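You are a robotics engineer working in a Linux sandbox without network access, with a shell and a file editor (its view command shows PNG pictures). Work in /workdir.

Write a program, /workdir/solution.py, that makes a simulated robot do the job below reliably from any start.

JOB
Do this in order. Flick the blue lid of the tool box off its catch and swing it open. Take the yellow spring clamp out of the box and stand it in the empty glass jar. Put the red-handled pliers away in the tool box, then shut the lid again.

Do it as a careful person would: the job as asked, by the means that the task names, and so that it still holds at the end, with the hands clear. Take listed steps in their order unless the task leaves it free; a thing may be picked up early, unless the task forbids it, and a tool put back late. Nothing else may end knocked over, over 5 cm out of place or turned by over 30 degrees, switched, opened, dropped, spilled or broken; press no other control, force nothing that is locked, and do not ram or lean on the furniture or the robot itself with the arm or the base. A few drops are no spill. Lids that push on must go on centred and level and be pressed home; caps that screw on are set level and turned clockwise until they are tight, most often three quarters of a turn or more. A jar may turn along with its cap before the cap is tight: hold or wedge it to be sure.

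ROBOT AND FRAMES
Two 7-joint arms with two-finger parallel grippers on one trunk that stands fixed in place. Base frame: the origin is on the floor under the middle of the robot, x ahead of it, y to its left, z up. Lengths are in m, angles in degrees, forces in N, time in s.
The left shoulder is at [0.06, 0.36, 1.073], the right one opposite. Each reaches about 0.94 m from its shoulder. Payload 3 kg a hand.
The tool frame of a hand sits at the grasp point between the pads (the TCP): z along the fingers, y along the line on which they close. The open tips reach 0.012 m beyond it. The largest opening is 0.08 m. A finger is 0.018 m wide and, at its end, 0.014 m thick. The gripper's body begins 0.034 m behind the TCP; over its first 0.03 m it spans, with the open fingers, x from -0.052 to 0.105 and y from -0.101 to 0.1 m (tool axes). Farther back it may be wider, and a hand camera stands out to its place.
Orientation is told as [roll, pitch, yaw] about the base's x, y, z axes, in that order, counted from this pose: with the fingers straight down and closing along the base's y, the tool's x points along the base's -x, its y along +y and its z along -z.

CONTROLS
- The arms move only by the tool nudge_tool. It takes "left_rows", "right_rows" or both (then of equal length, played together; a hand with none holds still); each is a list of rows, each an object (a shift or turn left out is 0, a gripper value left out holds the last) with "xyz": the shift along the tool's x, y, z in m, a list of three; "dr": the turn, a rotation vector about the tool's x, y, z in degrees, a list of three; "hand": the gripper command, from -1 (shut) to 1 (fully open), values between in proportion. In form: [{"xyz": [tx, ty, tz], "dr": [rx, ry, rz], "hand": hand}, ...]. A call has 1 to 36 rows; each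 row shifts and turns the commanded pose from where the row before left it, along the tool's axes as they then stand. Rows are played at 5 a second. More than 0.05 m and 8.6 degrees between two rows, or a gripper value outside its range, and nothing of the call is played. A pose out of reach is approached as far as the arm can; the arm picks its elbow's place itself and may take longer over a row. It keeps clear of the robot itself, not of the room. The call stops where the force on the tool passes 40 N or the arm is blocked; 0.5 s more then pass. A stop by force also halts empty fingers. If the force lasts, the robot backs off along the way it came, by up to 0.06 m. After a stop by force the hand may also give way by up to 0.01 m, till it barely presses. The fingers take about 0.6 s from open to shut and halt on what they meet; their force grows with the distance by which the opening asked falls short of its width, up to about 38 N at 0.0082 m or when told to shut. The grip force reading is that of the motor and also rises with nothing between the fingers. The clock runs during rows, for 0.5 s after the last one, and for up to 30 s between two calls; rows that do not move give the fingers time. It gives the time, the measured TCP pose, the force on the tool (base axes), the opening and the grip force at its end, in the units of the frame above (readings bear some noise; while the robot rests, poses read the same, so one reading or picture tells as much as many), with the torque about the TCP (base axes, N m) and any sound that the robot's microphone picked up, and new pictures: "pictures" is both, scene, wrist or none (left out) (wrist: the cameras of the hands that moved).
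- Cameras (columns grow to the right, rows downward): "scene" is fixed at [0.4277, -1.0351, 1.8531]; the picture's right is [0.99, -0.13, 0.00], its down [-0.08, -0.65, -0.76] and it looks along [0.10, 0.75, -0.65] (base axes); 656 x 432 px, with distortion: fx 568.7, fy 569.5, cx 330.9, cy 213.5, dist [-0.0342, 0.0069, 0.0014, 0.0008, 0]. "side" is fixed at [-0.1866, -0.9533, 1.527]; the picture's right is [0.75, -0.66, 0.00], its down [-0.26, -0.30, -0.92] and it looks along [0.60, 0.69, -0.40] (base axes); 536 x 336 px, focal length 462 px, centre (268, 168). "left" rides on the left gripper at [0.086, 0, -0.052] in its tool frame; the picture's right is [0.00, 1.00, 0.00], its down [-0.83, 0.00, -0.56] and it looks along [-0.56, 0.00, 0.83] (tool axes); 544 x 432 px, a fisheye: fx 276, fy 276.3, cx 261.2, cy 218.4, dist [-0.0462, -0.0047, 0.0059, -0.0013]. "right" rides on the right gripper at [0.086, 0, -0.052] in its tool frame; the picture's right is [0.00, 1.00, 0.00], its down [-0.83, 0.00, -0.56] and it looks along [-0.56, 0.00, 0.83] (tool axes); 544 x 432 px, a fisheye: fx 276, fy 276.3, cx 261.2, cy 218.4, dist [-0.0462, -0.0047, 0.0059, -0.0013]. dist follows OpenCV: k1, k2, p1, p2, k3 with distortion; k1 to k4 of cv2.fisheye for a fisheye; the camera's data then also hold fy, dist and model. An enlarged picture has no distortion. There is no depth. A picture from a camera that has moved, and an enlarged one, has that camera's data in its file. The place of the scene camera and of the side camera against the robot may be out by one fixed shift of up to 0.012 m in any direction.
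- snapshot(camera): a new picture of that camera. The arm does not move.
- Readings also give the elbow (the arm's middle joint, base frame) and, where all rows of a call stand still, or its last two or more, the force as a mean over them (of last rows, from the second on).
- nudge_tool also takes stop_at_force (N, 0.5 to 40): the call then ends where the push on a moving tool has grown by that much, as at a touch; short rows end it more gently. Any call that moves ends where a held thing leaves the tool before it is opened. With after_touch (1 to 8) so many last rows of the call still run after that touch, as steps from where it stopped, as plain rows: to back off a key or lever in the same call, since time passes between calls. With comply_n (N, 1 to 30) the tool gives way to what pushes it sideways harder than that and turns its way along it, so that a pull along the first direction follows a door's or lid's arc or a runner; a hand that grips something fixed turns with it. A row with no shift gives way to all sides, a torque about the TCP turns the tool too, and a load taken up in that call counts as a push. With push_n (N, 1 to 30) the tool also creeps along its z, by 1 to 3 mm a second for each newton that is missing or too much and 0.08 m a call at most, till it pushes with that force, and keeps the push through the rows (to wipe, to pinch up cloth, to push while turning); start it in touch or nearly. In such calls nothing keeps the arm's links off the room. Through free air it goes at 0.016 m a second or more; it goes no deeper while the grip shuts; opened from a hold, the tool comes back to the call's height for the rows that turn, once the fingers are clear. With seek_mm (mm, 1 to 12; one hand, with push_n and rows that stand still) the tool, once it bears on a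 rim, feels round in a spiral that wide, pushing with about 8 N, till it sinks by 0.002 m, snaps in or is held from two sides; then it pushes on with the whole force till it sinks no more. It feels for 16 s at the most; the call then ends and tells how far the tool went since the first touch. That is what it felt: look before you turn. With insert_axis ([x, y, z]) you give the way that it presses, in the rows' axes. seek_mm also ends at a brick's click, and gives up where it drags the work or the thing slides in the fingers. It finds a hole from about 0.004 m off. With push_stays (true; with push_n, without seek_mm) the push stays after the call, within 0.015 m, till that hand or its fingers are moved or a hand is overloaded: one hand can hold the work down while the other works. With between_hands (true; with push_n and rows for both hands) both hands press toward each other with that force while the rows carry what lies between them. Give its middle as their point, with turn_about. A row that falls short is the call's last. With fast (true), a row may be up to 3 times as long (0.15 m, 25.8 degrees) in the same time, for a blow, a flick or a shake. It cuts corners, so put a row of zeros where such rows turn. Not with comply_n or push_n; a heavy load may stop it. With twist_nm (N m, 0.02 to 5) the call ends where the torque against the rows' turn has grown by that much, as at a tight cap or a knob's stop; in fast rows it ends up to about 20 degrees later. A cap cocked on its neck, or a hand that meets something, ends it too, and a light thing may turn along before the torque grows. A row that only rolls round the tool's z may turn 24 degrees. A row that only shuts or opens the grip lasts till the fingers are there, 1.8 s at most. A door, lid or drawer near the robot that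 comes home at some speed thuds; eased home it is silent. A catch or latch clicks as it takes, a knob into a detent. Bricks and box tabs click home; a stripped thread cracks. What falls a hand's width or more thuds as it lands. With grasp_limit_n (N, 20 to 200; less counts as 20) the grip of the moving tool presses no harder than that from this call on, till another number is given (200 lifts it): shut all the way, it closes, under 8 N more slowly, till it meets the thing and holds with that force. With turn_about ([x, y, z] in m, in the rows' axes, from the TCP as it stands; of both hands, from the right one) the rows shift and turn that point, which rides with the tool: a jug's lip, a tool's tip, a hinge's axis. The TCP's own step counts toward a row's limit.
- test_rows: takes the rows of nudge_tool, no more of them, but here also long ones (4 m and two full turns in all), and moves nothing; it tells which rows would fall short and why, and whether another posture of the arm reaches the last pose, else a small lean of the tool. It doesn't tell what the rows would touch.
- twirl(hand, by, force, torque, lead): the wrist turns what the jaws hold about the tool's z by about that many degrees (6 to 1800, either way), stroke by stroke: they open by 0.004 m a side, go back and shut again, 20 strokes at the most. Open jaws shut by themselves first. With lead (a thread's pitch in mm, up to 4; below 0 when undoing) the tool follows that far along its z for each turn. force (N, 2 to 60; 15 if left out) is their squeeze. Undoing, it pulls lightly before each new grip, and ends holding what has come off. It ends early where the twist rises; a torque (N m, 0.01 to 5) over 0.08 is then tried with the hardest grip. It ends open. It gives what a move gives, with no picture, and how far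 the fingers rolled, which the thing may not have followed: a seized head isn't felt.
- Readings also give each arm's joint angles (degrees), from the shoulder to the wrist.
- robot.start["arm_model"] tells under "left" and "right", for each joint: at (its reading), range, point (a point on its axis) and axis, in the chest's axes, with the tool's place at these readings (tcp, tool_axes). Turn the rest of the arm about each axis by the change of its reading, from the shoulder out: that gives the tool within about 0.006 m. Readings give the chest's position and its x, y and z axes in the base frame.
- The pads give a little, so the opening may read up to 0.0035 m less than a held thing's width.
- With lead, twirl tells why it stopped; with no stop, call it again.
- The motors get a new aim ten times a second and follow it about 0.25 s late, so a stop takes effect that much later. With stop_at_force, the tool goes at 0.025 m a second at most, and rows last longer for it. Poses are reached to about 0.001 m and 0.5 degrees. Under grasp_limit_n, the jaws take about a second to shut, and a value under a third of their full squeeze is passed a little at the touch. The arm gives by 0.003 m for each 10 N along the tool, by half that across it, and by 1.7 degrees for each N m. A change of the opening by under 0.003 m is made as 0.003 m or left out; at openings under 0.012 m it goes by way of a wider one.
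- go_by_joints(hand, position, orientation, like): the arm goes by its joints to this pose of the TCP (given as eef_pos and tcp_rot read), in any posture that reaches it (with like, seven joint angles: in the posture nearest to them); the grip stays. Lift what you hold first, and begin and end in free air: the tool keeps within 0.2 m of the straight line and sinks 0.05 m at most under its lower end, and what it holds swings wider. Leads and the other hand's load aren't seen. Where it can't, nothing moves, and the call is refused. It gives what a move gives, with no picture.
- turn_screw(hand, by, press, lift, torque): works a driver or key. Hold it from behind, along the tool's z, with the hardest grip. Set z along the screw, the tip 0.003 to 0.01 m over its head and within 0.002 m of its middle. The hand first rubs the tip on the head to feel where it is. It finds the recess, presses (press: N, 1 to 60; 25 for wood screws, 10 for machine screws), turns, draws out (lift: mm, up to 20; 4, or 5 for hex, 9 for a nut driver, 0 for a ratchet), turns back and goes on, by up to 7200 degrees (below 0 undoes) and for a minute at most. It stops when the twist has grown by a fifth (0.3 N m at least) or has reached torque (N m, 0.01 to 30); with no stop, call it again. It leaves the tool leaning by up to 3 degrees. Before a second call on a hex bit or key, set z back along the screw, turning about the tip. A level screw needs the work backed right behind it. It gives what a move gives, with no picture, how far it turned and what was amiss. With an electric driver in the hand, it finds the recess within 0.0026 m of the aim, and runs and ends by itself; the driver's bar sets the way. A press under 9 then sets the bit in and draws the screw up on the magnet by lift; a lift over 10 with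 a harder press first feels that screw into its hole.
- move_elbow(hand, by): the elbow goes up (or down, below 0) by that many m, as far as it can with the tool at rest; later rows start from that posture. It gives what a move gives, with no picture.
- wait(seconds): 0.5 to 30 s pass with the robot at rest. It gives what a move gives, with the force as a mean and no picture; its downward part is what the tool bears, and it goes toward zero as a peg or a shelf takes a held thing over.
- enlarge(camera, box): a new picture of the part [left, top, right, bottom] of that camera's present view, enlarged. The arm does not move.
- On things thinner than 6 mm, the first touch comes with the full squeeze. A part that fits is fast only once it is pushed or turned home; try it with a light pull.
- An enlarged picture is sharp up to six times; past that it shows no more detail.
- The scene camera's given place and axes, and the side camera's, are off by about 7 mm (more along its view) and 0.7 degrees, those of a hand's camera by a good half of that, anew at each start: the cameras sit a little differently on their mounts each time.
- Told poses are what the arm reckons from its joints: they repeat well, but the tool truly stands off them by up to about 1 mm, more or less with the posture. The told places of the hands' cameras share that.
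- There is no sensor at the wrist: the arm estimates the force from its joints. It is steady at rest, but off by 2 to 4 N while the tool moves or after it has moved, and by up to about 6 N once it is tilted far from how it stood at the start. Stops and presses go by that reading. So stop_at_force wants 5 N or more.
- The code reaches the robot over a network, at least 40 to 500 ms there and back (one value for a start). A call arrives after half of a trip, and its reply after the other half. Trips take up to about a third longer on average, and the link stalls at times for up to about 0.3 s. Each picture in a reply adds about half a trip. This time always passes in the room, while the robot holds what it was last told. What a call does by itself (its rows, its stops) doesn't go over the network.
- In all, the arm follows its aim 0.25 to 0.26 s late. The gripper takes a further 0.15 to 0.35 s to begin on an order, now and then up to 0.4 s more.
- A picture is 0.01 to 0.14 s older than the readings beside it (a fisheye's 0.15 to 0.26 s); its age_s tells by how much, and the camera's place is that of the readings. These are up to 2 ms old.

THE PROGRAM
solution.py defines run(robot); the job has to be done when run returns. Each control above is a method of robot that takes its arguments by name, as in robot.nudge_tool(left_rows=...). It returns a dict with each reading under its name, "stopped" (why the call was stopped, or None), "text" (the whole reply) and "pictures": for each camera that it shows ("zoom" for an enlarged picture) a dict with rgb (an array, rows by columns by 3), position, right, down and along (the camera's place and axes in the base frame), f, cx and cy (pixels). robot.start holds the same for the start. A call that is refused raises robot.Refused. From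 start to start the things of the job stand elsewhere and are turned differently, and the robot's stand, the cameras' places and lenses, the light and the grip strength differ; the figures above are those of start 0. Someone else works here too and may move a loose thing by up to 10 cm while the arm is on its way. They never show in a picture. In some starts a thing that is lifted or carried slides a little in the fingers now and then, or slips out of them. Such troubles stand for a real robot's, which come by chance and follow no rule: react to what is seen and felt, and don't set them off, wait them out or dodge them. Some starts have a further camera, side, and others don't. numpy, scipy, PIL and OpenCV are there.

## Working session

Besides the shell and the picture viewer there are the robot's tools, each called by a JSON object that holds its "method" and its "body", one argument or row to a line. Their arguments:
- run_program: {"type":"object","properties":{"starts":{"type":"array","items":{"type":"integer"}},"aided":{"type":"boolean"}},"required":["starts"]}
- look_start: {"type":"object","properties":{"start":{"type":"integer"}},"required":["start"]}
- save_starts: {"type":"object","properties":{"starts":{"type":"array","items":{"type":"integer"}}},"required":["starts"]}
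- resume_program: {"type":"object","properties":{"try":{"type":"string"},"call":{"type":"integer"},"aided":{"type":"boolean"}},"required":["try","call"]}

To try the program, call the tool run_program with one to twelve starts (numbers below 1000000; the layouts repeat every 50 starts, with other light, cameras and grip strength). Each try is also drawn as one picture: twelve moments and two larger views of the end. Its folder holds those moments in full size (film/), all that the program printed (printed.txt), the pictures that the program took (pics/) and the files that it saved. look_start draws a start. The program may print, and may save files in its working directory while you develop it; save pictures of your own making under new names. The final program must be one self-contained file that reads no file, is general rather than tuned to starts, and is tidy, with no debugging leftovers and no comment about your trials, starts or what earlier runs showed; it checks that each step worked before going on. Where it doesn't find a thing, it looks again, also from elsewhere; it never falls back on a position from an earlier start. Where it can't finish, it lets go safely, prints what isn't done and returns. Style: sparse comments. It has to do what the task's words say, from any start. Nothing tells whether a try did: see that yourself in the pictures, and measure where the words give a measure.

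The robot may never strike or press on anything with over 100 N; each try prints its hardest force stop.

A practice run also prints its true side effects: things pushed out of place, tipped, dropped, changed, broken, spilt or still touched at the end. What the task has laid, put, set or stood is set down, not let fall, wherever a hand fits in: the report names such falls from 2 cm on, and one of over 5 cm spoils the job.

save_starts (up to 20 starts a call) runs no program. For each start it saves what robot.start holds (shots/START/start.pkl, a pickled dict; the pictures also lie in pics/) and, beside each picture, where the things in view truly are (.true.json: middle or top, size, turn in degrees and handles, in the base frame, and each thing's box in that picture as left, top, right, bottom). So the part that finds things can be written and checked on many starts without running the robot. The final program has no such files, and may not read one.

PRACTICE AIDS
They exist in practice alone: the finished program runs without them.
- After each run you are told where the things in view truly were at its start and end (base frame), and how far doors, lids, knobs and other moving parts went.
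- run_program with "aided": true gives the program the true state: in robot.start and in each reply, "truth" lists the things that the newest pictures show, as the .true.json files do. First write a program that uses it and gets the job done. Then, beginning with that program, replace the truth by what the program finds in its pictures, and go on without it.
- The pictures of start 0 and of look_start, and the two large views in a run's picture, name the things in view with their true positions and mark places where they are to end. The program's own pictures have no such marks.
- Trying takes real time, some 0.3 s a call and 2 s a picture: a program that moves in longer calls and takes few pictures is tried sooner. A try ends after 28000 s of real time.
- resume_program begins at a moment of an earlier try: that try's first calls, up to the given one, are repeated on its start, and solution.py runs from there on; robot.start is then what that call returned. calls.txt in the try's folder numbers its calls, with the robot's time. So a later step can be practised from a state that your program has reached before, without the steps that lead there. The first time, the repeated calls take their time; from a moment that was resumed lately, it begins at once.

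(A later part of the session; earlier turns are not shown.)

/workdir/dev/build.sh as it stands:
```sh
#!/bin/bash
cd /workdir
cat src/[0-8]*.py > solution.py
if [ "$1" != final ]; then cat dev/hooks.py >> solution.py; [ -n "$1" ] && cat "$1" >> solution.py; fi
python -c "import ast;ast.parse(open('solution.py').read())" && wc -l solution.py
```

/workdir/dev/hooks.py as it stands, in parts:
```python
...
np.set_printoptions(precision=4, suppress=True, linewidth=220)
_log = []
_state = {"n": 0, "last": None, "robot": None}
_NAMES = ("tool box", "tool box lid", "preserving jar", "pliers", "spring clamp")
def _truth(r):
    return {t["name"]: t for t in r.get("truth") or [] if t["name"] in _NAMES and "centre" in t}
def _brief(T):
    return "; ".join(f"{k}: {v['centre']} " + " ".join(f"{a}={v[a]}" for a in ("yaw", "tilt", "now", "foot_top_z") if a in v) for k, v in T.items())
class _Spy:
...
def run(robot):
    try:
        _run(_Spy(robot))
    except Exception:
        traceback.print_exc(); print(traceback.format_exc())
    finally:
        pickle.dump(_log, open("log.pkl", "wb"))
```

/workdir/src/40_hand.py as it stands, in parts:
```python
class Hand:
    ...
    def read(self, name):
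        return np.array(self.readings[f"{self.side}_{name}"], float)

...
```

```bash
cd /workdir && cat runs/022_start0/printed.txt | sed -e 's/np.float..//g; s/array//g' | cut -c1-250 | head -150
```

```text
== survey
   > find_shut_box  [] (([ 0.6828, -0.0109,  0.    ]), (0.6649815))
   > find_jar  [] (([ 0.6068, -0.3719]), (0.06374248436519078))
   > find_lying  ['pliers'] (([ 0.5519,  0.3267, 86.125 ]), (0.9333447))
== open_lid
   plan 5 ['right', 'left'] ('left', ([  34.,   17.,   22.,  139., -124.,   81.,  -25.]), None) 2.0 s
   plan 54 ['right'] ('right', ([  2., -54.,  -6., 133.,  -5., 101.,  -2.]), None) 0.2 s
[1] nudge right t=5.4 [0.2997, -0.4, 1.2697] [0.1, -0.1, 0.0] F [0.9, 0.0, -0.4] op 0.0801 0.0 q [2, -55, -6, 134, -5, 101, -2]
   plan 5 ['left'] ('left', ([  34.,   17.,   22.,  139., -124.,   81.,  -25.]), None) 1.2 s
[2] nudge left t=12.9 [0.4927, -0.012, 0.9646] [119.0, 90.0, -61.0] F [-0.9, 0.8, 0.8] op 0.0801 0.0 q [34, 17, 22, 139, -124, 81, -24]
[3] nudge left t=14.9 [0.493, -0.0115, 0.9647] [81.2, 89.9, -98.7] F [-0.7, 0.9, 1.0] op 0.0 27.0 q [34, 17, 22, 139, -124, 81, -24]
[4] look left tool box lid: [0.679, 0.0, 0.987] now=-0.0; preserving jar: [0.61, -0.373, 0.876] yaw=-143.0 tilt=0 foot_top_z=[0.82, 0.932]; pliers: [0.56, 0.346, 0.828] yaw=86.0 tilt=1 foot_top_z=[0.818, 0.837]; tool box: [0.68, 0.0, 0.881] yaw=-90.0
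   > fit_box 1 [] (([ 0.6805,  0.0012, -0.3209]), (0.08787170545048398), (0.8))
== flick
[5] nudge left t=17.8 [0.5456, 0.0013, 0.8849] [108.1, 89.8, -72.1] F [-0.7, 0.1, -0.2] op 0.0 26.5 q [33, 31, 17, 131, -133, 84, -19]
[6] nudge left t=19.8 [0.5663, 0.0015, 0.8845] [91.3, 89.9, -88.9] F [-1.2, 0.8, 0.5] op 0.0 27.8 q [32, 32, 16, 129, -134, 82, -20]
[7] nudge left t=21.2 [0.5687, 0.0015, 0.9735] [23.3, 89.7, -156.9] F [-1.7, 0.5, -3.1] op 0.0 27.4 q [31, 19, 16, 132, -131, 73, -25]
[8] nudge left t=24.2 [0.5653, 0.0015, 0.9293] [92.7, 89.9, -87.5] F [-0.5, 0.9, 1.4] op 0.0 27.3 q [32, 26, 16, 131, -133, 78, -22]
[9] nudge left t=26.0 [0.4905, 0.0023, 0.965] [79.0, 89.8, -101.2] F [-0.8, 0.0, 0.2] op 0.0 27.0 q [35, 15, 20, 141, -124, 80, -23]
[10] look left tool box lid: [0.684, 0.0, 0.991] now=2.4; spring clamp: [0.681, -0.022, 0.835] yaw=180.0 tilt=0 foot_top_z=[0.823, 0.848]; preserving jar: [0.61, -0.373, 0.876] yaw=-143.0 tilt=0 foot_top_z=[0.82, 0.932]; pliers: [0.56, 0.346, 0.828] 
   > fit_box 2 [] (([ 0.6829,  0.0011, -0.6514]), (2.355050262161591), (0.7833333333333333))
   plan 4 ['right', 'left'] ('left', ([  33.,   17.,   18.,  137., -128.,   76.,  -24.]), 0.45) 1.6 s
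   plan 4 ['left'] ('left', ([  33.,   17.,   18.,  137., -128.,   76.,  -24.]), 0.45) 0.9 s
[11] nudge left t=30.6 [0.5281, 0.0025, 0.9653] [5.0, 89.0, -175.6] F [-2.2, -0.6, 0.1] op 0.0 27.5 q [33, 17, 18, 137, -128, 76, -24]
[12] nudge left t=32.6 [0.5293, 0.003, 0.9652] [6.2, 89.0, -174.4] F [-1.9, 0.0, 0.7] op 0.0797 0.0 q [33, 17, 18, 137, -128, 76, -24]
[13] look left tool box lid: [0.684, 0.0, 0.991] now=2.4; spring clamp: [0.681, -0.022, 0.835] yaw=180.0 tilt=0 foot_top_z=[0.823, 0.848]; preserving jar: [0.61, -0.373, 0.876] yaw=-143.0 tilt=0 foot_top_z=[0.82, 0.932]; pliers: [0.56, 0.346, 0.828] 
   > fit_box 3 [] (([ 0.6832,  0.0012, -0.5516]), (2.5259480560708027), (0.6833333333333333))
== pinch_tab
[14] nudge left t=34.7 [0.5441, 0.0026, 0.9654] [5.5, 89.0, -175.1] F [-1.4, 0.7, 1.1] op 0.0797 0.2 q [32, 18, 17, 135, -130, 74, -24]
[15] nudge left t=36.9 [0.5683, 0.0024, 0.9646] [1.6, 89.0, -178.9] F [-4.5, 1.4, 1.7] op 0.0797 0.3 q [31, 20, 16, 132, -132, 73, -25]
[16] nudge left t=38.8 [0.5686, 0.0016, 0.9646] [-1.4, 88.9, 178.2] F [-4.4, -0.3, 1.4] op 0.0699 38.3 q [31, 20, 16, 132, -132, 73, -25]
[17] nudge left t=46.6 [0.8295, 0.0014, 1.1626] [0.5, 43.3, -179.8] F [-1.4, 0.5, 4.4] op 0.0699 38.1 q [14, 40, 21, 63, -45, 45, -131]
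[18] nudge left t=49.8 [0.8299, 0.0015, 1.1625] [0.5, 43.2, -179.8] F [-2.0, 1.0, -0.4] op 0.0799 0.1 q [14, 40, 21, 63, -45, 46, -131]
[19] nudge left t=51.4 [0.7822, 0.0009, 1.1829] [0.4, 42.9, 179.7] F [-1.4, 0.4, -0.7] op 0.0799 0.0 q [12, 30, 22, 76, -44, 44, -128]
[20] look left tool box lid: [0.841, 0.002, 1.038] now=103.7; spring clamp: [0.667, -0.02, 0.835] yaw=180.0 tilt=0 foot_top_z=[0.823, 0.848]; preserving jar: [0.61, -0.373, 0.876] yaw=-143.0 tilt=0 foot_top_z=[0.82, 0.932]; pliers: [0.56, 0.346, 0.82
   > fit_box 4 [] (([ 0.6728,  0.0043, -0.1732]), (102.68884991739729), (0.8214285714285714))
== move_clamp
== take_clamp
   plan 34 ['right', 'left'] ('right', ([ 29.,  -0., -41., 119.,  27.,  50., -73.]), (44.6790532044903)) 0.6 s
   plan 54 ['left'] ('left', ([  1., -54.,   7., 133.,   6., 101., -39.]), None) 0.2 s
[21] nudge left t=58.1 [0.3001, 0.3003, 1.2685] [0.0, -0.3, -45.0] F [1.2, -0.4, -0.3] op 0.0799 0.1 q [1, -54, 6, 134, 6, 100, -39]
   plan 6 ['right'] ('right', ([ 17.,  31.,  19.,  77., -10.,  73.,  37.]), None) 0.2 s
[22] nudge right t=62.4 [0.6669, 0.0051, 1.06] [-0.1, 0.1, -0.1] F [-0.7, -1.6, -0.3] op 0.0801 0.0 q [18, 31, 18, 77, -10, 73, 36]
[23] look right tool box lid: [0.841, 0.002, 1.038] now=103.7; spring clamp: [0.667, -0.02, 0.835] yaw=180.0 tilt=0 foot_top_z=[0.823, 0.848]; preserving jar: [0.61, -0.373, 0.876] yaw=-143.0 tilt=0 foot_top_z=[0.82, 0.932]; pliers: [0.56, 0.346, 0.8
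   > fit_box 5 [] (([0.6655, 0.0045, 0.2397]), (105.00289129773748), (0.8333333333333334))
   > find_lying 5 ['clamp'] (([  0.6988,   0.0018, 179.75  ]), (0.741075))
== hover
   plan 22 ['right'] ('right', ([ 18.,  35.,  16.,  85., -14.,  58.,  38.]), '') 0.3 s
[24] nudge right t=65.5 [0.6858, 0.0028, 0.9794] [-0.1, -5.0, 0.0] F [-0.9, -1.0, -0.2] op 0.0801 0.1 q [18, 35, 16, 85, -14, 58, 38]
[25] nudge right t=66.7 [0.6859, 0.0027, 0.9796] [-0.1, -5.0, 0.0] F [-1.1, -0.7, -0.1] op 0.0801 0.0 q [18, 35, 16, 85, -14, 58, 38]
[26] look right tool box lid: [0.841, 0.002, 1.038] now=103.7; spring clamp: [0.667, -0.02, 0.835] yaw=180.0 tilt=0 foot_top_z=[0.823, 0.848]; preserving jar: [0.61, -0.373, 0.876] yaw=-143.0 tilt=0 foot_top_z=[0.82, 0.932]; pliers: [0.56, 0.346, 0.8
   > find_lying 6 ['clamp'] (([  0.698 ,   0.0018, 179.375 ]), (0.78488445))
[27] nudge right t=69.4 [0.6979, 0.0027, 0.8893] [-0.2, -4.9, -0.5] F [-1.8, -0.5, 1.6] op 0.0801 0.1 q [19, 43, 14, 84, -16, 50, 39]
[28] look right tool box lid: [0.841, 0.002, 1.038] now=103.7; spring clamp: [0.667, -0.02, 0.835] yaw=180.0 tilt=0 foot_top_z=[0.823, 0.848]; preserving jar: [0.61, -0.373, 0.876] yaw=-143.0 tilt=0 foot_top_z=[0.82, 0.932]; pliers: [0.56, 0.346, 0.8
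   > find_lying 7 ['clamp'] (([  0.6985,   0.0017, 179.75  ]), (0.71018475))
[29] nudge right t=71.8 [0.6907, 0.0023, 0.8675] [-0.2, -5.0, 0.0] F [-0.7, -0.8, 1.0] op 0.0801 0.1 q [20, 44, 13, 86, -16, 47, 40]
[30] nudge right t=74.0 [0.6915, 0.0029, 0.8399] [-0.1, -5.0, 0.0] F [-0.5, -0.7, 1.5] op 0.0801 0.0 q [20, 47, 13, 86, -17, 45, 40]
[31] nudge right t=75.6 [0.6978, 0.0021, 0.8404] [-0.1, -5.0, 0.0] F [-2.1, -0.3, -0.3] op 0.0801 0.0 q [20, 48, 13, 84, -16, 46, 39]
[32] nudge right t=77.2 [0.6977, 0.0022, 0.8404] [-0.1, -5.0, 0.0] F [-1.9, -0.4, -0.2] op 0.0682 10.0 q [20, 48, 13, 84, -16, 46, 39] stopped in row 2 (right hand): the held thing left the tool; the commanded pose is now the measured one
[33] nudge right t=78.6 [0.6977, 0.0022, 0.8404] [-0.1, -5.0, 0.0] F [-2.1, -0.3, -0.1] op 0.0682 9.9 q [20, 48, 13, 84, -16, 46, 39]
[34] nudge right t=80.7 [0.6981, 0.0015, 0.8896] [-0.1, -5.1, -0.1] F [-0.8, 0.3, -3.4] op 0.0682 10.6 q [20, 43, 13, 84, -15, 50, 38]
[35] nudge right t=82.7 [0.686, 0.0014, 0.979] [-0.1, -5.0, 0.0] F [0.6, 0.2, -1.5] op 0.0682 9.8 q [19, 34, 15, 85, -13, 58, 38]
[36] look right tool box lid: [0.842, 0.002, 1.038] now=103.9; spring clamp: [0.659, -0.019, 0.956] yaw=-176.0 tilt=25 foot_top_z=[0.913, 1.0]; preserving jar: [0.61, -0.373, 0.876] yaw=-143.0 tilt=0 foot_top_z=[0.82, 0.932]; pliers: [0.56, 0.346, 0.
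   > find_held 8 ['clamp'] (([ 0.0011, -0.    ,  0.0013]), ([-17.25  ,   0.1875,   0.    ]), (0.755103556060791))
   plan 1 ['right'] ('right', ([ 23.,  14.,  12., 103., -24.,  45.,  48.]), None) 0.2 s
[37] nudge right t=86.0 [0.6454, 0.0048, 1.0994] [0.0, -25.1, 0.1] F [-0.9, 1.4, 0.2] op 0.0682 9.8 q [23, 14, 12, 103, -24, 45, 49]
   plan 34 ['right'] ('right', ([  1.,  -5., -12., 126.,  23.,  42., -56.]), (29.679053204490298)) 0.5 s
[38] nudge right t=91.3 [0.6259, -0.447, 1.0994] [0.0, -25.2, 29.7] F [-0.4, 1.3, 0.2] op 0.0682 9.5 q [2, -5, -14, 127, 23, 42, -56]
[39] look right tool box lid: [0.842, 0.002, 1.038] now=103.9; spring clamp: [0.621, -0.474, 1.068] yaw=-146.0 tilt=46 foot_top_z=[1.005, 1.132]; preserving jar: [0.61, -0.373, 0.876] yaw=-143.0 tilt=0 foot_top_z=[0.82, 0.932]; pliers: [0.56, 0.346, 
   > find_jar 9 [] (([ 0.6069, -0.3714]), (0.06749288808731806))
[40] nudge right t=95.3 [0.6056, -0.3723, 1.0618] [-1.1, -72.4, 30.4] F [-0.5, 1.9, 1.6] op 0.0682 10.6 q [14, -9, -21, 143, 119, 38, -141]
[41] look right tool box lid: [0.842, 0.002, 1.038] now=103.9; spring clamp: [0.626, -0.385, 1.028] yaw=-19.0 tilt=93 foot_top_z=[0.95, 1.105]; preserving jar: [0.61, -0.373, 0.876] yaw=-143.0 tilt=0 foot_top_z=[0.82, 0.932]; pliers: [0.56, 0.346, 0.
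   > find_held 10 ['clamp'] (([ 0.0001, -0.    ,  0.0005]), ([-16.    ,   0.5625,  -0.0041]), (0.6785623240470886))
[42] nudge right t=97.5 [0.6055, -0.3715, 1.0602] [-1.5, -73.8, 30.9] F [-1.0, 2.2, 2.8] op 0.068 10.2 q [14, -9, -21, 143, 120, 40, -143]
[43] look right tool box lid: [0.842, 0.002, 1.038] now=103.9; spring clamp: [0.627, -0.384, 1.027] yaw=-9.0 tilt=95 foot_top_z=[0.949, 1.105]; preserving jar: [0.61, -0.373, 0.876] yaw=-143.0 tilt=0 foot_top_z=[0.82, 0.932]; pliers: [0.56, 0.346, 0.
   > find_held 11 ['clamp'] (([0.0031, 0.    , 0.0038]), ([-20.7502,   0.5609,   0.0425]), (0.6551061495780944))
[44] nudge right t=99.7 [0.6043, -0.3724, 1.0595] [-1.7, -69.0, 31.2] F [-0.5, 2.8, 2.6] op 0.068 9.4 q [14, -9, -20, 142, 115, 35, -138]
[45] nudge right t=102.7 [0.6042, -0.3735, 1.0142] [-1.8, -69.0, 31.2] F [-0.9, 1.7, 3.7] op 0.0682 10.8 q [13, -4, -21, 143, 121, 40, -145]
[46] look right tool box lid: [0.842, 0.002, 1.038] now=103.9; spring clamp: [0.623, -0.388, 0.98] yaw=-63.0 tilt=90 foot_top_z=[0.903, 1.057]; preserving jar: [0.61, -0.373, 0.876] yaw=-143.0 tilt=0 foot_top_z=[0.82, 0.932]; pliers: [0.56, 0.346, 0.
   > find_jar 12 [] (([ 0.6069, -0.3739]), (0.053771233558654784))
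[47] nudge right t=107.6 [0.6036, -0.3754, 0.9448] [-2.4, -69.4, 31.6] F [-3.1, -0.8, 12.7] op 0.0672 6.7 q [12, 7, -21, 143, 128, 49, -154]
[48] nudge right t=109.8 [0.6033, -0.3756, 0.9446] [-2.6, -69.3, 31.8] F [-0.9, 2.7, 3.3] op 0.0801 0.1 q [12, 7, -21, 143, 128, 49, -154]
[49] nudge right t=112.0 [0.5607, -0.3983, 0.9406] [-1.7, -69.0, 31.0] F [0.7, 2.1, 2.3] op 0.0801 0.0 q [9, 2, -24, 150, 124, 51, -155]
[50] look right tool box lid: [0.842, 0.002, 1.038] now=103.9; spring clamp: [0.622, -0.391, 0.911] yaw=-54.0 tilt=91 foot_top_z=[0.834, 0.989]; preserving jar: [0.61, -0.373, 0.876] yaw=-144.0 tilt=0 foot_top_z=[0.82, 0.932]; pliers: [0.56, 0.346, 0
[51] nudge right t=114.7 [0.5611, -0.3988, 1.0608] [-1.6, -68.8, 30.8] F [0.2, 2.3, 2.4] op 0.0801 0.0 q [10, -17, -20, 149, 110, 36, -137]
== stow_pliers
== hover
   plan 220 ['right', 'left'] ('left', ([  9.,  -2.,  -5., 136.,  -0.,  46., -90.]), '') 0.7 s
   plan 54 ['right'] ('right', ([-18., -54.,   4., 133.,   4., 101., -60.]), None) 0.2 s
[52] nudge right t=119.0 [0.2992, -0.4004, 1.2711] [-0.1, -0.1, 44.4] F [0.4, -1.0, -1.7] op 0.0801 0.0 q [-20, -54, 5, 133, 4, 101, -61]
   plan 220 ['left'] ('left', ([  9.,  -2.,  -5., 136.,  -0.,  46., -90.]), '') 0.4 s
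[53] nudge left t=122.8 [0.5533, 0.3265, 0.9729] [0.2, -0.1, -94.0] F [-0.5, -0.3, -0.3] op 0.0799 0.2 q [10, -1, -6, 136, 0, 45, -90]
[54] nudge left t=124.0 [0.5533, 0.3266, 0.9732] [0.2, -0.1, -93.9] F [-0.6, -0.5, -0.2] op 0.0799 0.0 q [10, -2, -6, 136, 0, 45, -90]
[55] look left tool box lid: [0.842, 0.002, 1.038] now=103.9; spring clamp: [0.622, -0.391, 0.911] yaw=-54.0 tilt=91 foot_top_z=[0.834, 0.989]; preserving jar: [0.61, -0.373, 0.876] yaw=-144.0 tilt=0 foot_top_z=[0.82, 0.932]; pliers: [0.56, 0.346, 0.
   > find_lying 14 ['pliers'] (([ 0.5535,  0.3312, 86.125 ]), (0.8973573))
[56] nudge left t=127.0 [0.5543, 0.33, 0.883] [0.2, -0.1, -93.9] F [-1.4, -0.9, 0.3] op 0.0799 0.1 q [9, 9, -5, 139, 2, 32, -92]
[57] look left tool box lid: [0.842, 0.002, 1.038] now=103.9; spring clamp: [0.622, -0.391, 0.911] yaw=-54.0 tilt=91 foot_top_z=[0.834, 0.989]; preserving jar: [0.61, -0.373, 0.876] yaw=-144.0 tilt=0 foot_top_z=[0.82, 0.932]; pliers: [0.56, 0.346, 0.
   > find_lying 15 ['pliers'] (([ 0.5534,  0.3306, 86.125 ]), (0.86083525))
[58] nudge left t=129.3 [0.5542, 0.3301, 0.8613] [0.2, -0.1, -93.9] F [-1.0, -1.3, 1.6] op 0.0799 0.0 q [9, 12, -5, 139, 2, 29, -92]
[59] nudge left t=131.6 [0.5546, 0.3291, 0.833] [0.2, -0.1, -93.9] F [-0.8, -0.7, 0.7] op 0.0799 0.0 q [8, 17, -4, 138, 3, 25, -93]
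[60] nudge left t=132.8 [0.5546, 0.3291, 0.8332] [0.2, -0.1, -93.9] F [-0.9, -0.6, 0.6] op 0.0799 0.2 q [8, 17, -4, 138, 3, 25, -93]
[61] nudge left t=135.1 [0.5547, 0.3291, 0.8331] [0.2, -0.1, -93.9] F [-0.8, -0.9, 0.6] op 0.0525 37.4 q [8, 17, -4, 138, 3, 25, -93]
[62] nudge left t=137.4 [0.5545, 0.3295, 0.8831] [0.2, -0.1, -93.8] F [-0.7, -0.6, -3.0] op 0.0525 37.7 q [8, 9, -5, 139, 2, 32, -92]
[63] nudge left t=139.4 [0.5538, 0.3297, 0.9725] [0.2, -0.1, -93.9] F [0.4, -0.6, -3.2] op 0.0525 38.0 q [8, -1, -5, 136, 0, 45, -90]
[64] look left tool box lid: [0.842, 0.002, 1.038] now=103.9; spring clamp: [0.622, -0.391, 0.911] yaw=-54.0 tilt=91 foot_top_z=[0.834, 0.989]; preserving jar: [0.61, -0.373, 0.876] yaw=-144.0 tilt=0 foot_top_z=[0.82, 0.932]; pliers: [0.562, 0.347, 0
   > find_held 16 ['pliers'] (([-0.0025,  0.0002,  0.0052]), ([-0.75  , -4.3125,  0.    ]), (0.670541033744812))
   plan 180 ['left'] ('left', ([  23.,   30.,    9.,   83.,   -6.,   67., -101.]), None) 0.3 s
[65] nudge left t=144.5 [0.6675, 0.0064, 1.0272] [0.2, 0.8, -133.7] F [-0.7, -0.7, -3.0] op 0.0525 37.8 q [23, 30, 10, 83, -6, 67, -100]
[66] look left tool box lid: [0.842, 0.002, 1.038] now=103.9; spring clamp: [0.622, -0.391, 0.911] yaw=-54.0 tilt=91 foot_top_z=[0.834, 0.989]; preserving jar: [0.61, -0.373, 0.876] yaw=-144.0 tilt=0 foot_top_z=[0.82, 0.932]; pliers: [0.685, 0.014, 1
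   > fit_box 17 [] (([ 0.6679,  0.0092, -0.2156]), (104.98932321622264), (0.7586206896551724))
[67] look left tool box lid: [0.842, 0.002, 1.038] now=103.9; spring clamp: [0.622, -0.391, 0.911] yaw=-54.0 tilt=91 foot_top_z=[0.834, 0.989]; preserving jar: [0.61, -0.373, 0.876] yaw=-144.0 tilt=0 foot_top_z=[0.82, 0.932]; pliers: [0.685, 0.014, 1
   > find_held 18 ['pliers'] (([-0.002 ,  0.0002,  0.006 ]), ([0.7443, 0.7515, 0.1128]), (0.4748424643039703))
   plan 180 ['left'] ('left', ([  21.,   29.,   11.,   84.,   -5.,   67., -105.]), None) 0.4 s
[68] nudge left t=147.8 [0.6655, 0.0102, 1.0284] [0.4, -0.9, -137.5] F [-1.4, -1.0, -2.4] op 0.0525 37.8 q [21, 29, 11, 84, -5, 67, -105]
[69] nudge left t=151.3 [0.6666, 0.0095, 0.8572] [0.4, -0.8, -137.5] F [0.0, -0.2, -1.7] op 0.0524 37.5 q [23, 42, 8, 90, -6, 49, -104]
[70] nudge left t=153.6 [0.6665, 0.0091, 0.8367] [0.2, -0.7, -137.4] F [-1.0, 0.2, 4.2] op 0.0524 37.4 q [23, 44, 8, 90, -7, 47, -104]
[71] nudge left t=155.7 [0.6663, 0.0092, 0.8368] [0.3, -0.8, -137.5] F [0.6, 0.5, 1.4] op 0.0683 0.1 q [23, 44, 8, 90, -7, 47, -104]
[72] nudge left t=157.5 [0.6663, 0.0098, 0.8674] [0.3, -0.8, -137.5] F [0.3, -1.0, -0.7] op 0.0683 0.2 q [22, 40, 9, 90, -6, 50, -104]
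[73] nudge left t=159.7 [0.6665, 0.0102, 1.0278] [0.2, -0.8, -137.5] F [-0.4, -0.8, -0.6] op 0.0683 0.1 q [21, 30, 11, 84, -5, 67, -105]
[74] look left tool box lid: [0.842, 0.002, 1.038] now=104.0; spring clamp: [0.622, -0.391, 0.911] yaw=-54.0 tilt=91 foot_top_z=[0.834, 0.989]; preserving jar: [0.61, -0.373, 0.876] yaw=-144.0 tilt=0 foot_top_z=[0.82, 0.932]; pliers: [0.684, 0.015, 0
   > find_lying 19 ['pliers'] (([ 0.6663,  0.011 , 43.    ]), (0.8907831))
== shut_lid
   plan 4 ['right', 'left'] ('left', ([  23.,   27.,    7.,   78.,  -35.,   40., -132.]), 0.45) 1.7 s
   plan 4 ['left'] ('left', ([  23.,   27.,    7.,   78.,  -35.,   40., -132.]), 0.45) 1.1 s
[75] nudge left t=166.4 [0.7842, 0.008, 1.1835] [0.0, 42.8, 179.9] F [-1.2, 0.3, -0.3] op 0.0683 0.0 q [22, 28, 8, 78, -35, 41, -132]
[76] nudge left t=168.3 [0.784, 0.008, 1.1834] [0.1, 42.8, -180.0] F [-0.9, 0.4, 0.1] op 0.0801 0.1 q [22, 28, 8, 78, -35, 41, -132]
[77] look left tool box lid: [0.842, 0.002, 1.038] now=104.0; spring clamp: [0.622, -0.391, 0.911] yaw=-54.0 tilt=91 foot_top_z=[0.834, 0.989]; preserving jar: [0.61, -0.373, 0.876] yaw=-144.0 tilt=0 foot_top_z=[0.82, 0.932]; pliers: [0.684, 0.015, 0
   > fit_box 20 [] (([ 0.6719,  0.0043, -0.0774]), (103.13004986909723), (0.7857142857142857))
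== pinch_tab
[78] nudge left t=170.6 [0.8145, 0.004, 1.178] [0.3, 43.7, -179.8] F [-1.7, 0.5, -0.1] op 0.0801 0.1 q [22, 34, 8, 68, -35, 42, -134]
[79] nudge left t=172.7 [0.8314, 0.0037, 1.1604] [0.3, 43.8, -179.8] F [-2.1, 0.2, -0.6] op 0.0801 0.0 q [22, 38, 7, 64, -35, 42, -135]
[80] nudge left t=174.5 [0.8321, 0.0031, 1.1601] [0.4, 43.8, -179.8] F [-0.9, 0.3, -0.3] op 0.0699 37.4 q [22, 39, 7, 64, -35, 42, -135]
[81] nudge left t=182.3 [0.5664, 0.0011, 0.9658] [11.5, 89.0, -168.7] F [-5.5, 1.6, 2.3] op 0.0699 37.4 q [52, 19, -5, 131, -128, 68, -22]
[82] nudge left t=183.8 [0.5669, 0.0006, 0.964] [29.7, 89.6, -150.4] F [-3.4, 0.7, 6.3] op 0.0699 37.7 q [52, 20, -5, 131, -128, 69, -21]
[83] nudge left t=185.2 [0.5667, 0.0007, 0.9613] [150.6, 89.6, -29.6] F [-4.9, 1.4, 9.4] op 0.0699 38.1 q [52, 21, -5, 131, -128, 70, -21]
[84] nudge left t=186.8 [0.5664, 0.0005, 0.9578] [168.0, 89.0, -12.1] F [-5.5, 1.8, 8.2] op 0.0699 37.4 q [52, 21, -5, 131, -129, 71, -20] heard: click
[85] nudge left t=188.2 [0.5664, 0.0006, 0.9564] [171.6, 88.6, -8.5] F [-6.6, 3.2, 14.5] op 0.0699 38.0 q [52, 22, -5, 131, -129, 72, -20]
[86] nudge left t=189.6 [0.5664, 0.0006, 0.9562] [173.6, 88.0, -6.5] F [-8.6, 5.4, 21.5] op 0.0699 38.4 q [53, 22, -5, 131, -129, 73, -20]
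[87] nudge left t=191.5 [0.5665, 0.0006, 0.9564] [167.7, 89.1, -12.4] F [-3.7, 1.1, 5.7] op 0.0699 37.6 q [52, 22, -5, 131, -129, 71, -20]
[88] nudge left t=193.6 [0.5665, 0.0007, 0.9563] [167.4, 89.1, -12.6] F [-0.5, 0.9, -0.4] op 0.0797 0.1 q [52, 21, -5, 131, -128, 71, -20]
[89] nudge left t=195.2 [0.5278, 0.0001, 0.9543] [159.4, 89.6, -20.7] F [0.3, 0.2, -0.5] op 0.0797 0.0 q [54, 19, -3, 136, -125, 74, -20]
[90] nudge left t=196.5 [0.5253, 0.0019, 0.9558] [12.6, 90.0, -167.5] F [0.5, 0.2, 0.3] op 0.0797 0.0 q [54, 18, -3, 136, -125, 74, -20]
[91] look left tool box lid: [0.682, 0.001, 0.987] now=-0.0; spring clamp: [0.622, -0.391, 0.911] yaw=-54.0 tilt=91 foot_top_z=[0.834, 0.989]; preserving jar: [0.61, -0.373, 0.876] yaw=-144.0 tilt=0 foot_top_z=[0.82, 0.932]; pliers: [0.698, 0.015, 0.
   > fit_box 21 [] (([0.6849, 0.0005, 0.3119]), (-0.2120883166352996), (0.8))
   plan 54 ['left'] ('left', ([ 10., -53.,   2., 133.,   2., 100.,  56.]), None) 0.2 s
[92] go_by left t=199.8 [0.4797, 0.0796, 1.0555] [82.8, 51.5, -71.3] F [0.6, 0.3, 0.2] op 0.0797 0.1 q [54, -1, 1, 143, -95, 80, 0]
[93] go_by left t=201.7 [0.3928, 0.1606, 1.1065] [75.0, 20.0, -49.8] F [1.4, -0.7, 0.3] op 0.0797 0.1 q [36, -20, 23, 149, -64, 86, 20]
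[94] go_by left t=203.7 [0.3632, 0.2769, 1.1768] [42.2, -7.7, -0.3] F [1.5, 0.5, -0.2] op 0.0797 0.1 q [24, -36, 12, 141, -31, 94, 38]
[95] go_by left t=205.8 [0.2995, 0.3002, 1.2704] [-0.2, -0.1, 45.0] F [0.2, -0.5, -1.1] op 0.0797 0.0 q [8, -54, 3, 133, 2, 100, 56]
```

View /workdir/runs/022_start0/film.png

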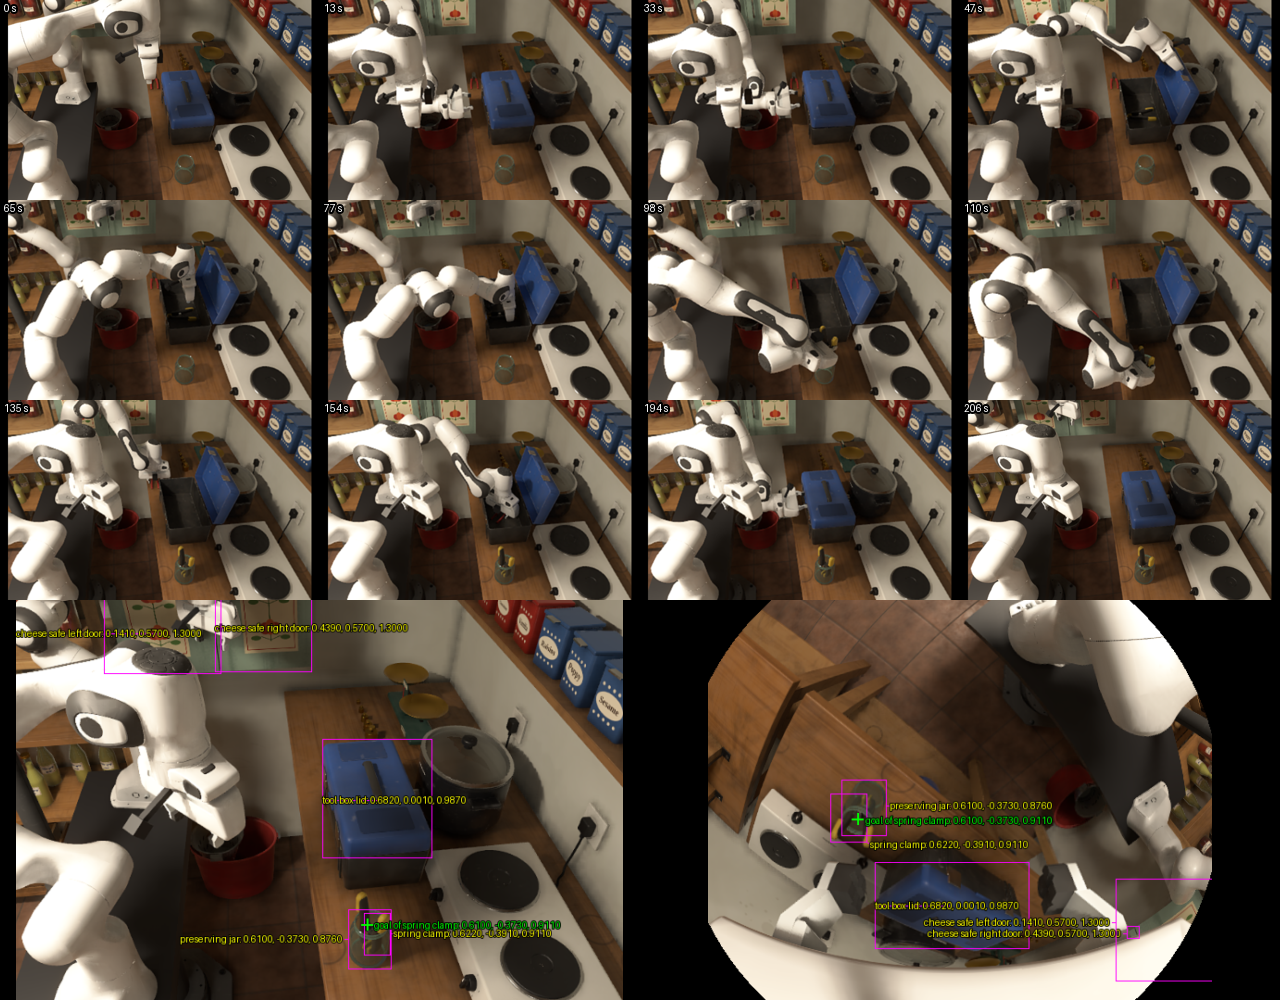

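```bash
cd /workdir && python - <<'E'
p='dev/hooks.py'
s=open(p).read()
s=s.replace("_log = []\n","""_log = []
_out = print
_tracefile = open("trace.txt", "w")
def print(*a):
    _out(" ".join(map(str, a)).replace("np.float64", "").replace("np.float32", "").replace("array", ""), file=_tracefile, flush=True)
""")
s=s.replace("""        traceback.print_exc(); print(traceback.format_exc())""","""        _out(traceback.format_exc().strip().split("\\n")[-1]); print(traceback.format_exc())""")
s=s.replace('''def _brief(T):
    return "; ".join(f"{k}: {v['centre']} " + " ".join(f"{a}={v[a]}" for a in ("yaw", "tilt", "now", "foot_top_z") if a in v) for k, v in T.items())''',
'''_seen = {}
def _brief(T):
    out = []
    for k, v in T.items():
        line = f"{k.split()[-1]}: {v['centre']} " + " ".join(f"{a[:4]}={v[a]}" for a in ("yaw", "tilt", "now", "foot_top_z") if a in v)
        if _seen.get(k) != line: out.append(line)
        _seen[k] = line
    return "; ".join(out)''')
open(p,'w').write(s)
E
dev/build.sh
```

```text
1318 solution.py
```

{"method": "run_program", "body": {
  "starts": [3,22,43,45,27,2],
  "aided": true
}}

```text
start 3: the program ran to its end; ended at 144 s after 75 calls; force stops 0; side effects: pliers is still touched; picture: runs/023_start3/film.png
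truly, at the start (base frame, m): tool box lid middle [0.729, 0.0, 0.987], turned to -0.0 degrees (shut 0.0, open 105.0); preserving jar middle [0.68, -0.39, 0.876], turned -93.0 degrees; pliers middle [0.677, 0.483, 0.828], turned -141.0 degrees; cheese safe right door middle [0.489, 0.57, 1.3], turned to 0.0 degrees (shut 0.0, open 95.0); cheese safe left door middle [0.191, 0.57, 1.3], turned to 0.0 degrees (shut 0.0, open 95.0)
truly, at the end (base frame, m): tool box lid middle [0.892, 0.0, 1.039], turned to 103.6 degrees (shut 0.0, open 105.0); spring clamp middle [0.693, -0.409, 0.921], turned 11.0 degrees; preserving jar middle [0.682, -0.39, 0.876], turned -93.0 degrees; pliers middle [0.745, 0.002, 0.84], turned -140.0 degrees; tool box top [0.72, -0.002, 0.824], turned -89.0 degrees; tool box middle [0.72, -0.002, 0.881], turned -89.0 degrees; jam table spoon drawer middle [0.809, -0.092, 0.715], slid to 0.0 (shut 0.0, open 0.352); slow cooker middle [1.013, 0.09, 0.91], turned -90.0 degrees; jam table lid drawer middle [0.809, 0.271, 0.715], slid to 0.0 (shut 0.0, open 0.352); left hot plate heat dial middle [0.843, -0.265, 0.863], turned to 210.0 degrees (shut 210.0, open 0.0); slow cooker lid middle [1.013, 0.09, 1.025], turned -90.0 degrees; 500 g brass weight middle [0.83, 0.452, 0.847], turned -90.0 degrees
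truly, parts that move: tool box lid turns from 0 (shut) to 105 (open) degrees: -0 at the start, -0 to 104.1 on the way, 103.6 at the end; cheese safe right door turns from 0 (shut) to 95 (open) degrees: 0 at the start, 0 to 0 on the way, 0 at the end; cheese safe left door turns from 0 (shut) to 95 (open) degrees: 0 at the start, 0 to 0 on the way, 0 at the end; jam table spoon drawer slides from 0 (shut) to 352 (open) mm: 0 at the start, 0 to 0 on the way, 0 at the end; left hot plate heat dial turns from 210 (shut) to 0 (open) degrees: 210 at the start, 210 to 210 on the way, 210 at the end; jam table lid drawer slides from 0 (shut) to 352 (open) mm: 0 at the start, 0 to 0 on the way, 0 at the end; raisins tin lid turns from 0 (shut) to 105 (open) degrees: -0 at the start, -0 to -0 on the way, -0 at the end; vanilla tin lid turns from 0 (shut) to 105 (open) degrees: -0 at the start, -0 to -0 on the way, -0 at the end
<run_path>.Trouble: the left arm stopped in row 1 (left hand): the held thing left the tool; the commanded pose is now the measured one

start 22: the program ran to its end; ended at 171 s after 85 calls; force stops 0; side effects: tool box lid is still touched; picture: runs/023_start22/film.png
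truly, at the start (base frame, m): tool box lid middle [0.729, 0.05, 0.987], turned to -0.0 degrees (shut 0.0, open 105.0); preserving jar middle [0.61, -0.425, 0.876], turned -122.0 degrees; pliers middle [0.642, 0.454, 0.828], turned -81.0 degrees; cheese safe right door middle [0.489, 0.62, 1.3], turned to 0.0 degrees (shut 0.0, open 95.0)
truly, at the end (base frame, m): tool box lid middle [0.894, 0.031, 1.033], turned to 105.0 degrees (shut 0.0, open 105.0); spring clamp middle [0.624, -0.444, 0.916], turned -19.0 degrees; preserving jar middle [0.611, -0.426, 0.876], turned -120.0 degrees; pliers middle [0.693, 0.021, 0.837], turned -136.0 degrees; tool box top [0.709, 0.027, 0.829], turned -89.0 degrees; slow cooker lid middle [1.013, 0.14, 1.025], turned -90.0 degrees; cheese safe right door middle [0.489, 0.62, 1.3], turned to 0.0 degrees (shut 0.0, open 95.0); slow cooker heat dial middle [0.883, 0.14, 0.872], turned to 210.0 degrees (shut 210.0, open 0.0); slow cooker middle [1.013, 0.14, 0.91], turned -90.0 degrees; cheese safe left door middle [0.191, 0.62, 1.3], turned to 0.0 degrees (shut 0.0, open 95.0); raisins tin middle [1.14, 0.04, 1.357], turned -85.0 degrees; tool box middle [0.712, 0.028, 0.886], turned -89.0 degrees; vanilla tin middle [1.14, 0.164, 1.357], turned -94.0 degrees; poppy tin middle [1.14, -0.084, 1.357], turned -95.0 degrees; raisins tin lid middle [1.139, 0.039, 1.42], turned to -0.0 degrees (shut 0.0, open 105.0); vanilla tin lid middle [1.139, 0.164, 1.42], turned to -0.0 degrees (shut 0.0, open 105.0)
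truly, parts that move: tool box lid turns from 0 (shut) to 105 (open) degrees: -0 at the start, -0 to 105 on the way, 105 at the end; cheese safe right door turns from 0 (shut) to 95 (open) degrees: 0 at the start, 0 to 0 on the way, 0 at the end; left hot plate heat dial turns from 210 (shut) to 0 (open) degrees: 210 at the start, 210 to 210 on the way, 210 at the end; raisins tin lid turns from 0 (shut) to 105 (open) degrees: -0 at the start, -0 to -0 on the way, -0 at the end; vanilla tin lid turns from 0 (shut) to 105 (open) degrees: -0 at the start, -0 to -0 on the way, -0 at the end; poppy tin lid turns from 0 (shut) to 105 (open) degrees: -0 at the start, -0 to -0 on the way, -0 at the end; cheese safe left door turns from 0 (shut) to 95 (open) degrees: 0 at the start, 0 to 0 on the way, 0 at the end; right hot plate heat dial turns from 210 (shut) to 0 (open) degrees: 210 at the start, 210 to 210 on the way, 210 at the end
<run_path>.Trouble: the fingers missed the lid's tab

start 43: the program ran to its end; ended at 23 s after 13 calls; force stops 0; side effects: none; picture: runs/023_start43/film.png
truly, at the start (base frame, m): tool box lid middle [0.515, -0.445, 0.987], turned to -0.0 degrees (shut 0.0, open 105.0); preserving jar middle [0.125, -0.807, 0.876], turned -148.0 degrees; pliers middle [0.87, -0.046, 0.828], turned -176.0 degrees; poppy tin middle [0.711, -0.83, 1.357], turned -140.0 degrees; sesame tin middle [0.624, -0.918, 1.357], turned -130.0 degrees; poppy tin lid middle [0.71, -0.829, 1.42], turned to -0.0 degrees (shut 0.0, open 105.0)
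truly, at the end (base frame, m): tool box lid middle [0.519, -0.448, 0.99], turned to 1.9 degrees (shut 0.0, open 105.0); spring clamp middle [0.502, -0.463, 0.835], turned 135.0 degrees; preserving jar middle [0.125, -0.807, 0.876], turned -148.0 degrees; pliers middle [0.87, -0.046, 0.828], turned -176.0 degrees; tool box middle [0.518, -0.448, 0.881], turned -135.0 degrees; left hot plate heat dial middle [0.409, -0.713, 0.863], turned to 210.0 degrees (shut 210.0, open 0.0)
truly, parts that move: tool box lid turns from 0 (shut) to 105 (open) degrees: -0 at the start, -0 to 9.7 on the way, 1.9 at the end; poppy tin lid turns from 0 (shut) to 105 (open) degrees: -0 at the start, -0 to -0 on the way, -0 at the end; cheese safe right door turns from 0 (shut) to 95 (open) degrees: 0 at the start, 0 to 0 on the way, 0 at the end; cheese safe left door turns from 0 (shut) to 95 (open) degrees: 0 at the start, 0 to 0 on the way, 0 at the end; slow cooker heat dial turns from 210 (shut) to 0 (open) degrees: 210 at the start, 210 to 210 on the way, 210 at the end; left hot plate heat dial turns from 210 (shut) to 0 (open) degrees: 210 at the start, 210 to 210 on the way, 210 at the end
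<run_path>.OutOfReach: no arm can get there without touching something

start 45: the program ran to its end; ended at 115 s after 65 calls; force stops 1, the hardest at 52 N; side effects: none; picture: runs/023_start45/film.png
truly, at the start (base frame, m): tool box lid middle [0.679, 0.0, 0.987], turned to -0.0 degrees (shut 0.0, open 105.0); preserving jar middle [0.631, -0.491, 0.876], turned -104.0 degrees; pliers middle [0.614, 0.253, 0.828], turned -171.0 degrees; cheese safe right door middle [0.439, 0.57, 1.3], turned to 0.0 degrees (shut 0.0, open 95.0)
truly, at the end (base frame, m): tool box lid middle [0.842, -0.002, 1.037], turned to 105.0 degrees (shut 0.0, open 105.0); spring clamp middle [0.645, -0.513, 0.916], turned -24.0 degrees; preserving jar middle [0.637, -0.492, 0.876], turned -106.0 degrees; pliers middle [0.614, 0.253, 0.828], turned -171.0 degrees; tool box top [0.667, -0.002, 0.824], turned -90.0 degrees; tool box middle [0.667, -0.002, 0.882], turned -90.0 degrees; jam table lid drawer middle [0.759, 0.271, 0.715], slid to 0.0 (shut 0.0, open 0.352); 500 g brass weight middle [0.78, 0.452, 0.847], turned -90.0 degrees; 200 g brass weight middle [0.78, 0.514, 0.84], turned -90.0 degrees; slow cooker lid middle [0.963, 0.09, 1.025], turned -90.0 degrees; slow cooker middle [0.963, 0.09, 0.91], turned -90.0 degrees; jam table spoon drawer middle [0.759, -0.092, 0.715], slid to 0.0 (shut 0.0, open 0.352); 100 g brass weight middle [0.78, 0.576, 0.836], turned -90.0 degrees; balance weights pan middle [0.95, 0.452, 0.931], turned to -0.0 degrees (shut -9.0, open 9.0)
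truly, parts that move: tool box lid turns from 0 (shut) to 105 (open) degrees: -0 at the start, -0 to 105 on the way, 105 at the end; cheese safe right door turns from 0 (shut) to 95 (open) degrees: 0 at the start, 0 to 0 on the way, 0 at the end; cheese safe left door turns from 0 (shut) to 95 (open) degrees: 0 at the start, 0 to 0 on the way, 0 at the end; left hot plate heat dial turns from 210 (shut) to 0 (open) degrees: 210 at the start, 210 to 210 on the way, 210 at the end; slow cooker heat dial turns from 210 (shut) to 0 (open) degrees: 210 at the start, 210 to 210 on the way, 210 at the end; jam table spoon drawer slides from 0 (shut) to 352 (open) mm: 0 at the start, 0 to 0 on the way, 0 at the end; jam table lid drawer slides from 0 (shut) to 352 (open) mm: 0 at the start, 0 to 0 on the way, 0 at the end; raisins tin lid turns from 0 (shut) to 105 (open) degrees: -0 at the start, -0 to -0 on the way, -0 at the end
<run_path>.Trouble: the left arm stopped in row 3 (left hand): the force on the tool passed its limit at 52 N (the readings are from after the stop); the commanded pose is now the measured one

start 27: the program ran to its end; ended at 76 s after 37 calls; force stops 0; side effects: spring clamp is still touched; spring clamp/arm is still touched; picture: runs/023_start27/film.png
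truly, at the start (base frame, m): tool box lid middle [0.679, 0.0, 0.987], turned to -0.0 degrees (shut 0.0, open 105.0); preserving jar middle [0.592, -0.41, 0.876], turned -92.0 degrees; pliers middle [0.55, 0.325, 0.828], turned 93.0 degrees; cheese safe right door middle [0.439, 0.57, 1.3], turned to 0.0 degrees (shut 0.0, open 95.0)
truly, at the end (base frame, m): tool box lid middle [0.842, -0.002, 1.037], turned to 105.0 degrees (shut 0.0, open 105.0); spring clamp middle [0.665, -0.023, 0.847], turned -178.0 degrees; preserving jar middle [0.592, -0.41, 0.876], turned -92.0 degrees; pliers middle [0.55, 0.325, 0.828], turned 93.0 degrees; tool box top [0.667, -0.002, 0.824], turned -90.0 degrees; tool box middle [0.667, -0.002, 0.882], turned -90.0 degrees; cheese safe right door middle [0.439, 0.57, 1.3], turned to 0.0 degrees (shut 0.0, open 95.0); cheese safe left door middle [0.141, 0.57, 1.3], turned to 0.0 degrees (shut 0.0, open 95.0); left hot plate heat dial middle [0.793, -0.265, 0.863], turned to 210.0 degrees (shut 210.0, open 0.0); slow cooker middle [0.963, 0.09, 0.91], turned -90.0 degrees; slow cooker lid middle [0.963, 0.09, 1.025], turned -90.0 degrees; wheel of hard cheese middle [0.26, 0.69, 1.096], turned 180.0 degrees; hot plate middle [0.934, -0.38, 0.862], turned -90.0 degrees
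truly, parts that move: tool box lid turns from 0 (shut) to 105 (open) degrees: -0 at the start, -0 to 105 on the way, 105 at the end; cheese safe right door turns from 0 (shut) to 95 (open) degrees: 0 at the start, 0 to 0 on the way, 0 at the end; cheese safe left door turns from 0 (shut) to 95 (open) degrees: 0 at the start, 0 to 0 on the way, 0 at the end; left hot plate heat dial turns from 210 (shut) to 0 (open) degrees: 210 at the start, 210 to 210 on the way, 210 at the end; raisins tin lid turns from 0 (shut) to 105 (open) degrees: -0 at the start, -0 to -0 on the way, -0 at the end; vanilla tin lid turns from 0 (shut) to 105 (open) degrees: -0 at the start, -0 to -0 on the way, -0 at the end; poppy tin lid turns from 0 (shut) to 105 (open) degrees: -0 at the start, -0 to -0 on the way, -0 at the end; slow cooker heat dial turns from 210 (shut) to 0 (open) degrees: 210 at the start, 210 to 210 on the way, 210 at the end
<run_path>.Trouble: the right arm stopped in row 3 (right hand): the held thing left the tool; the commanded pose is now the measured one

start 2: the program ran to its end; ended at 104 s after 61 calls; force stops 0; side effects: none; picture: runs/023_start2/film.png
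truly, at the start (base frame, m): tool box lid middle [0.679, 0.0, 0.987], turned to -0.0 degrees (shut 0.0, open 105.0); preserving jar middle [0.652, -0.477, 0.876], turned 179.0 degrees; pliers middle [0.611, 0.284, 0.828], turned 169.0 degrees; cheese safe right door middle [0.439, 0.57, 1.3], turned to 0.0 degrees (shut 0.0, open 95.0)
truly, at the end (base frame, m): tool box lid middle [0.841, 0.0, 1.037], turned to 105.0 degrees (shut 0.0, open 105.0); spring clamp middle [0.66, -0.497, 0.915], turned -4.0 degrees; preserving jar middle [0.652, -0.477, 0.876], turned 179.0 degrees; pliers middle [0.624, 0.284, 0.828], turned 147.0 degrees; tool box top [0.667, 0.0, 0.824], turned -90.0 degrees; jam table lid drawer middle [0.759, 0.271, 0.715], slid to 0.0 (shut 0.0, open 0.352); 500 g brass weight middle [0.78, 0.452, 0.847], turned -90.0 degrees; tool box middle [0.667, 0.0, 0.881], turned -90.0 degrees; slow cooker heat dial middle [0.833, 0.09, 0.872], turned to 210.0 degrees (shut 210.0, open 0.0); 200 g brass weight middle [0.78, 0.514, 0.84], turned -90.0 degrees; 100 g brass weight middle [0.78, 0.576, 0.836], turned -90.0 degrees; balance weights pan middle [0.95, 0.452, 0.931], turned to -0.0 degrees (shut -9.0, open 9.0); slow cooker middle [0.963, 0.09, 0.91], turned -90.0 degrees; 50 g brass weight middle [0.78, 0.638, 0.833], turned -90.0 degrees; jam table spoon drawer middle [0.759, -0.092, 0.715], slid to 0.0 (shut 0.0, open 0.352); slow cooker lid middle [0.963, 0.09, 1.025], turned -90.0 degrees
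truly, parts that move: tool box lid turns from 0 (shut) to 105 (open) degrees: -0 at the start, -0 to 105 on the way, 105 at the end; cheese safe right door turns from 0 (shut) to 95 (open) degrees: 0 at the start, 0 to 0 on the way, 0 at the end; cheese safe left door turns from 0 (shut) to 95 (open) degrees: 0 at the start, 0 to 0 on the way, 0 at the end; jam table spoon drawer slides from 0 (shut) to 352 (open) mm: 0 at the start, 0 to 0 on the way, 0 at the end; left hot plate heat dial turns from 210 (shut) to 0 (open) degrees: 210 at the start, 210 to 210 on the way, 210 at the end; jam table lid drawer slides from 0 (shut) to 352 (open) mm: 0 at the start, 0 to 0 on the way, 0 at the end; raisins tin lid turns from 0 (shut) to 105 (open) degrees: -0 at the start, -0 to -0 on the way, -0 at the end; vanilla tin lid turns from 0 (shut) to 105 (open) degrees: -0 at the start, -0 to -0 on the way, -0 at the end
<run_path>.Trouble: the left arm stopped in row 3 (left hand): the held thing left the tool; the commanded pose is now the measured one
```

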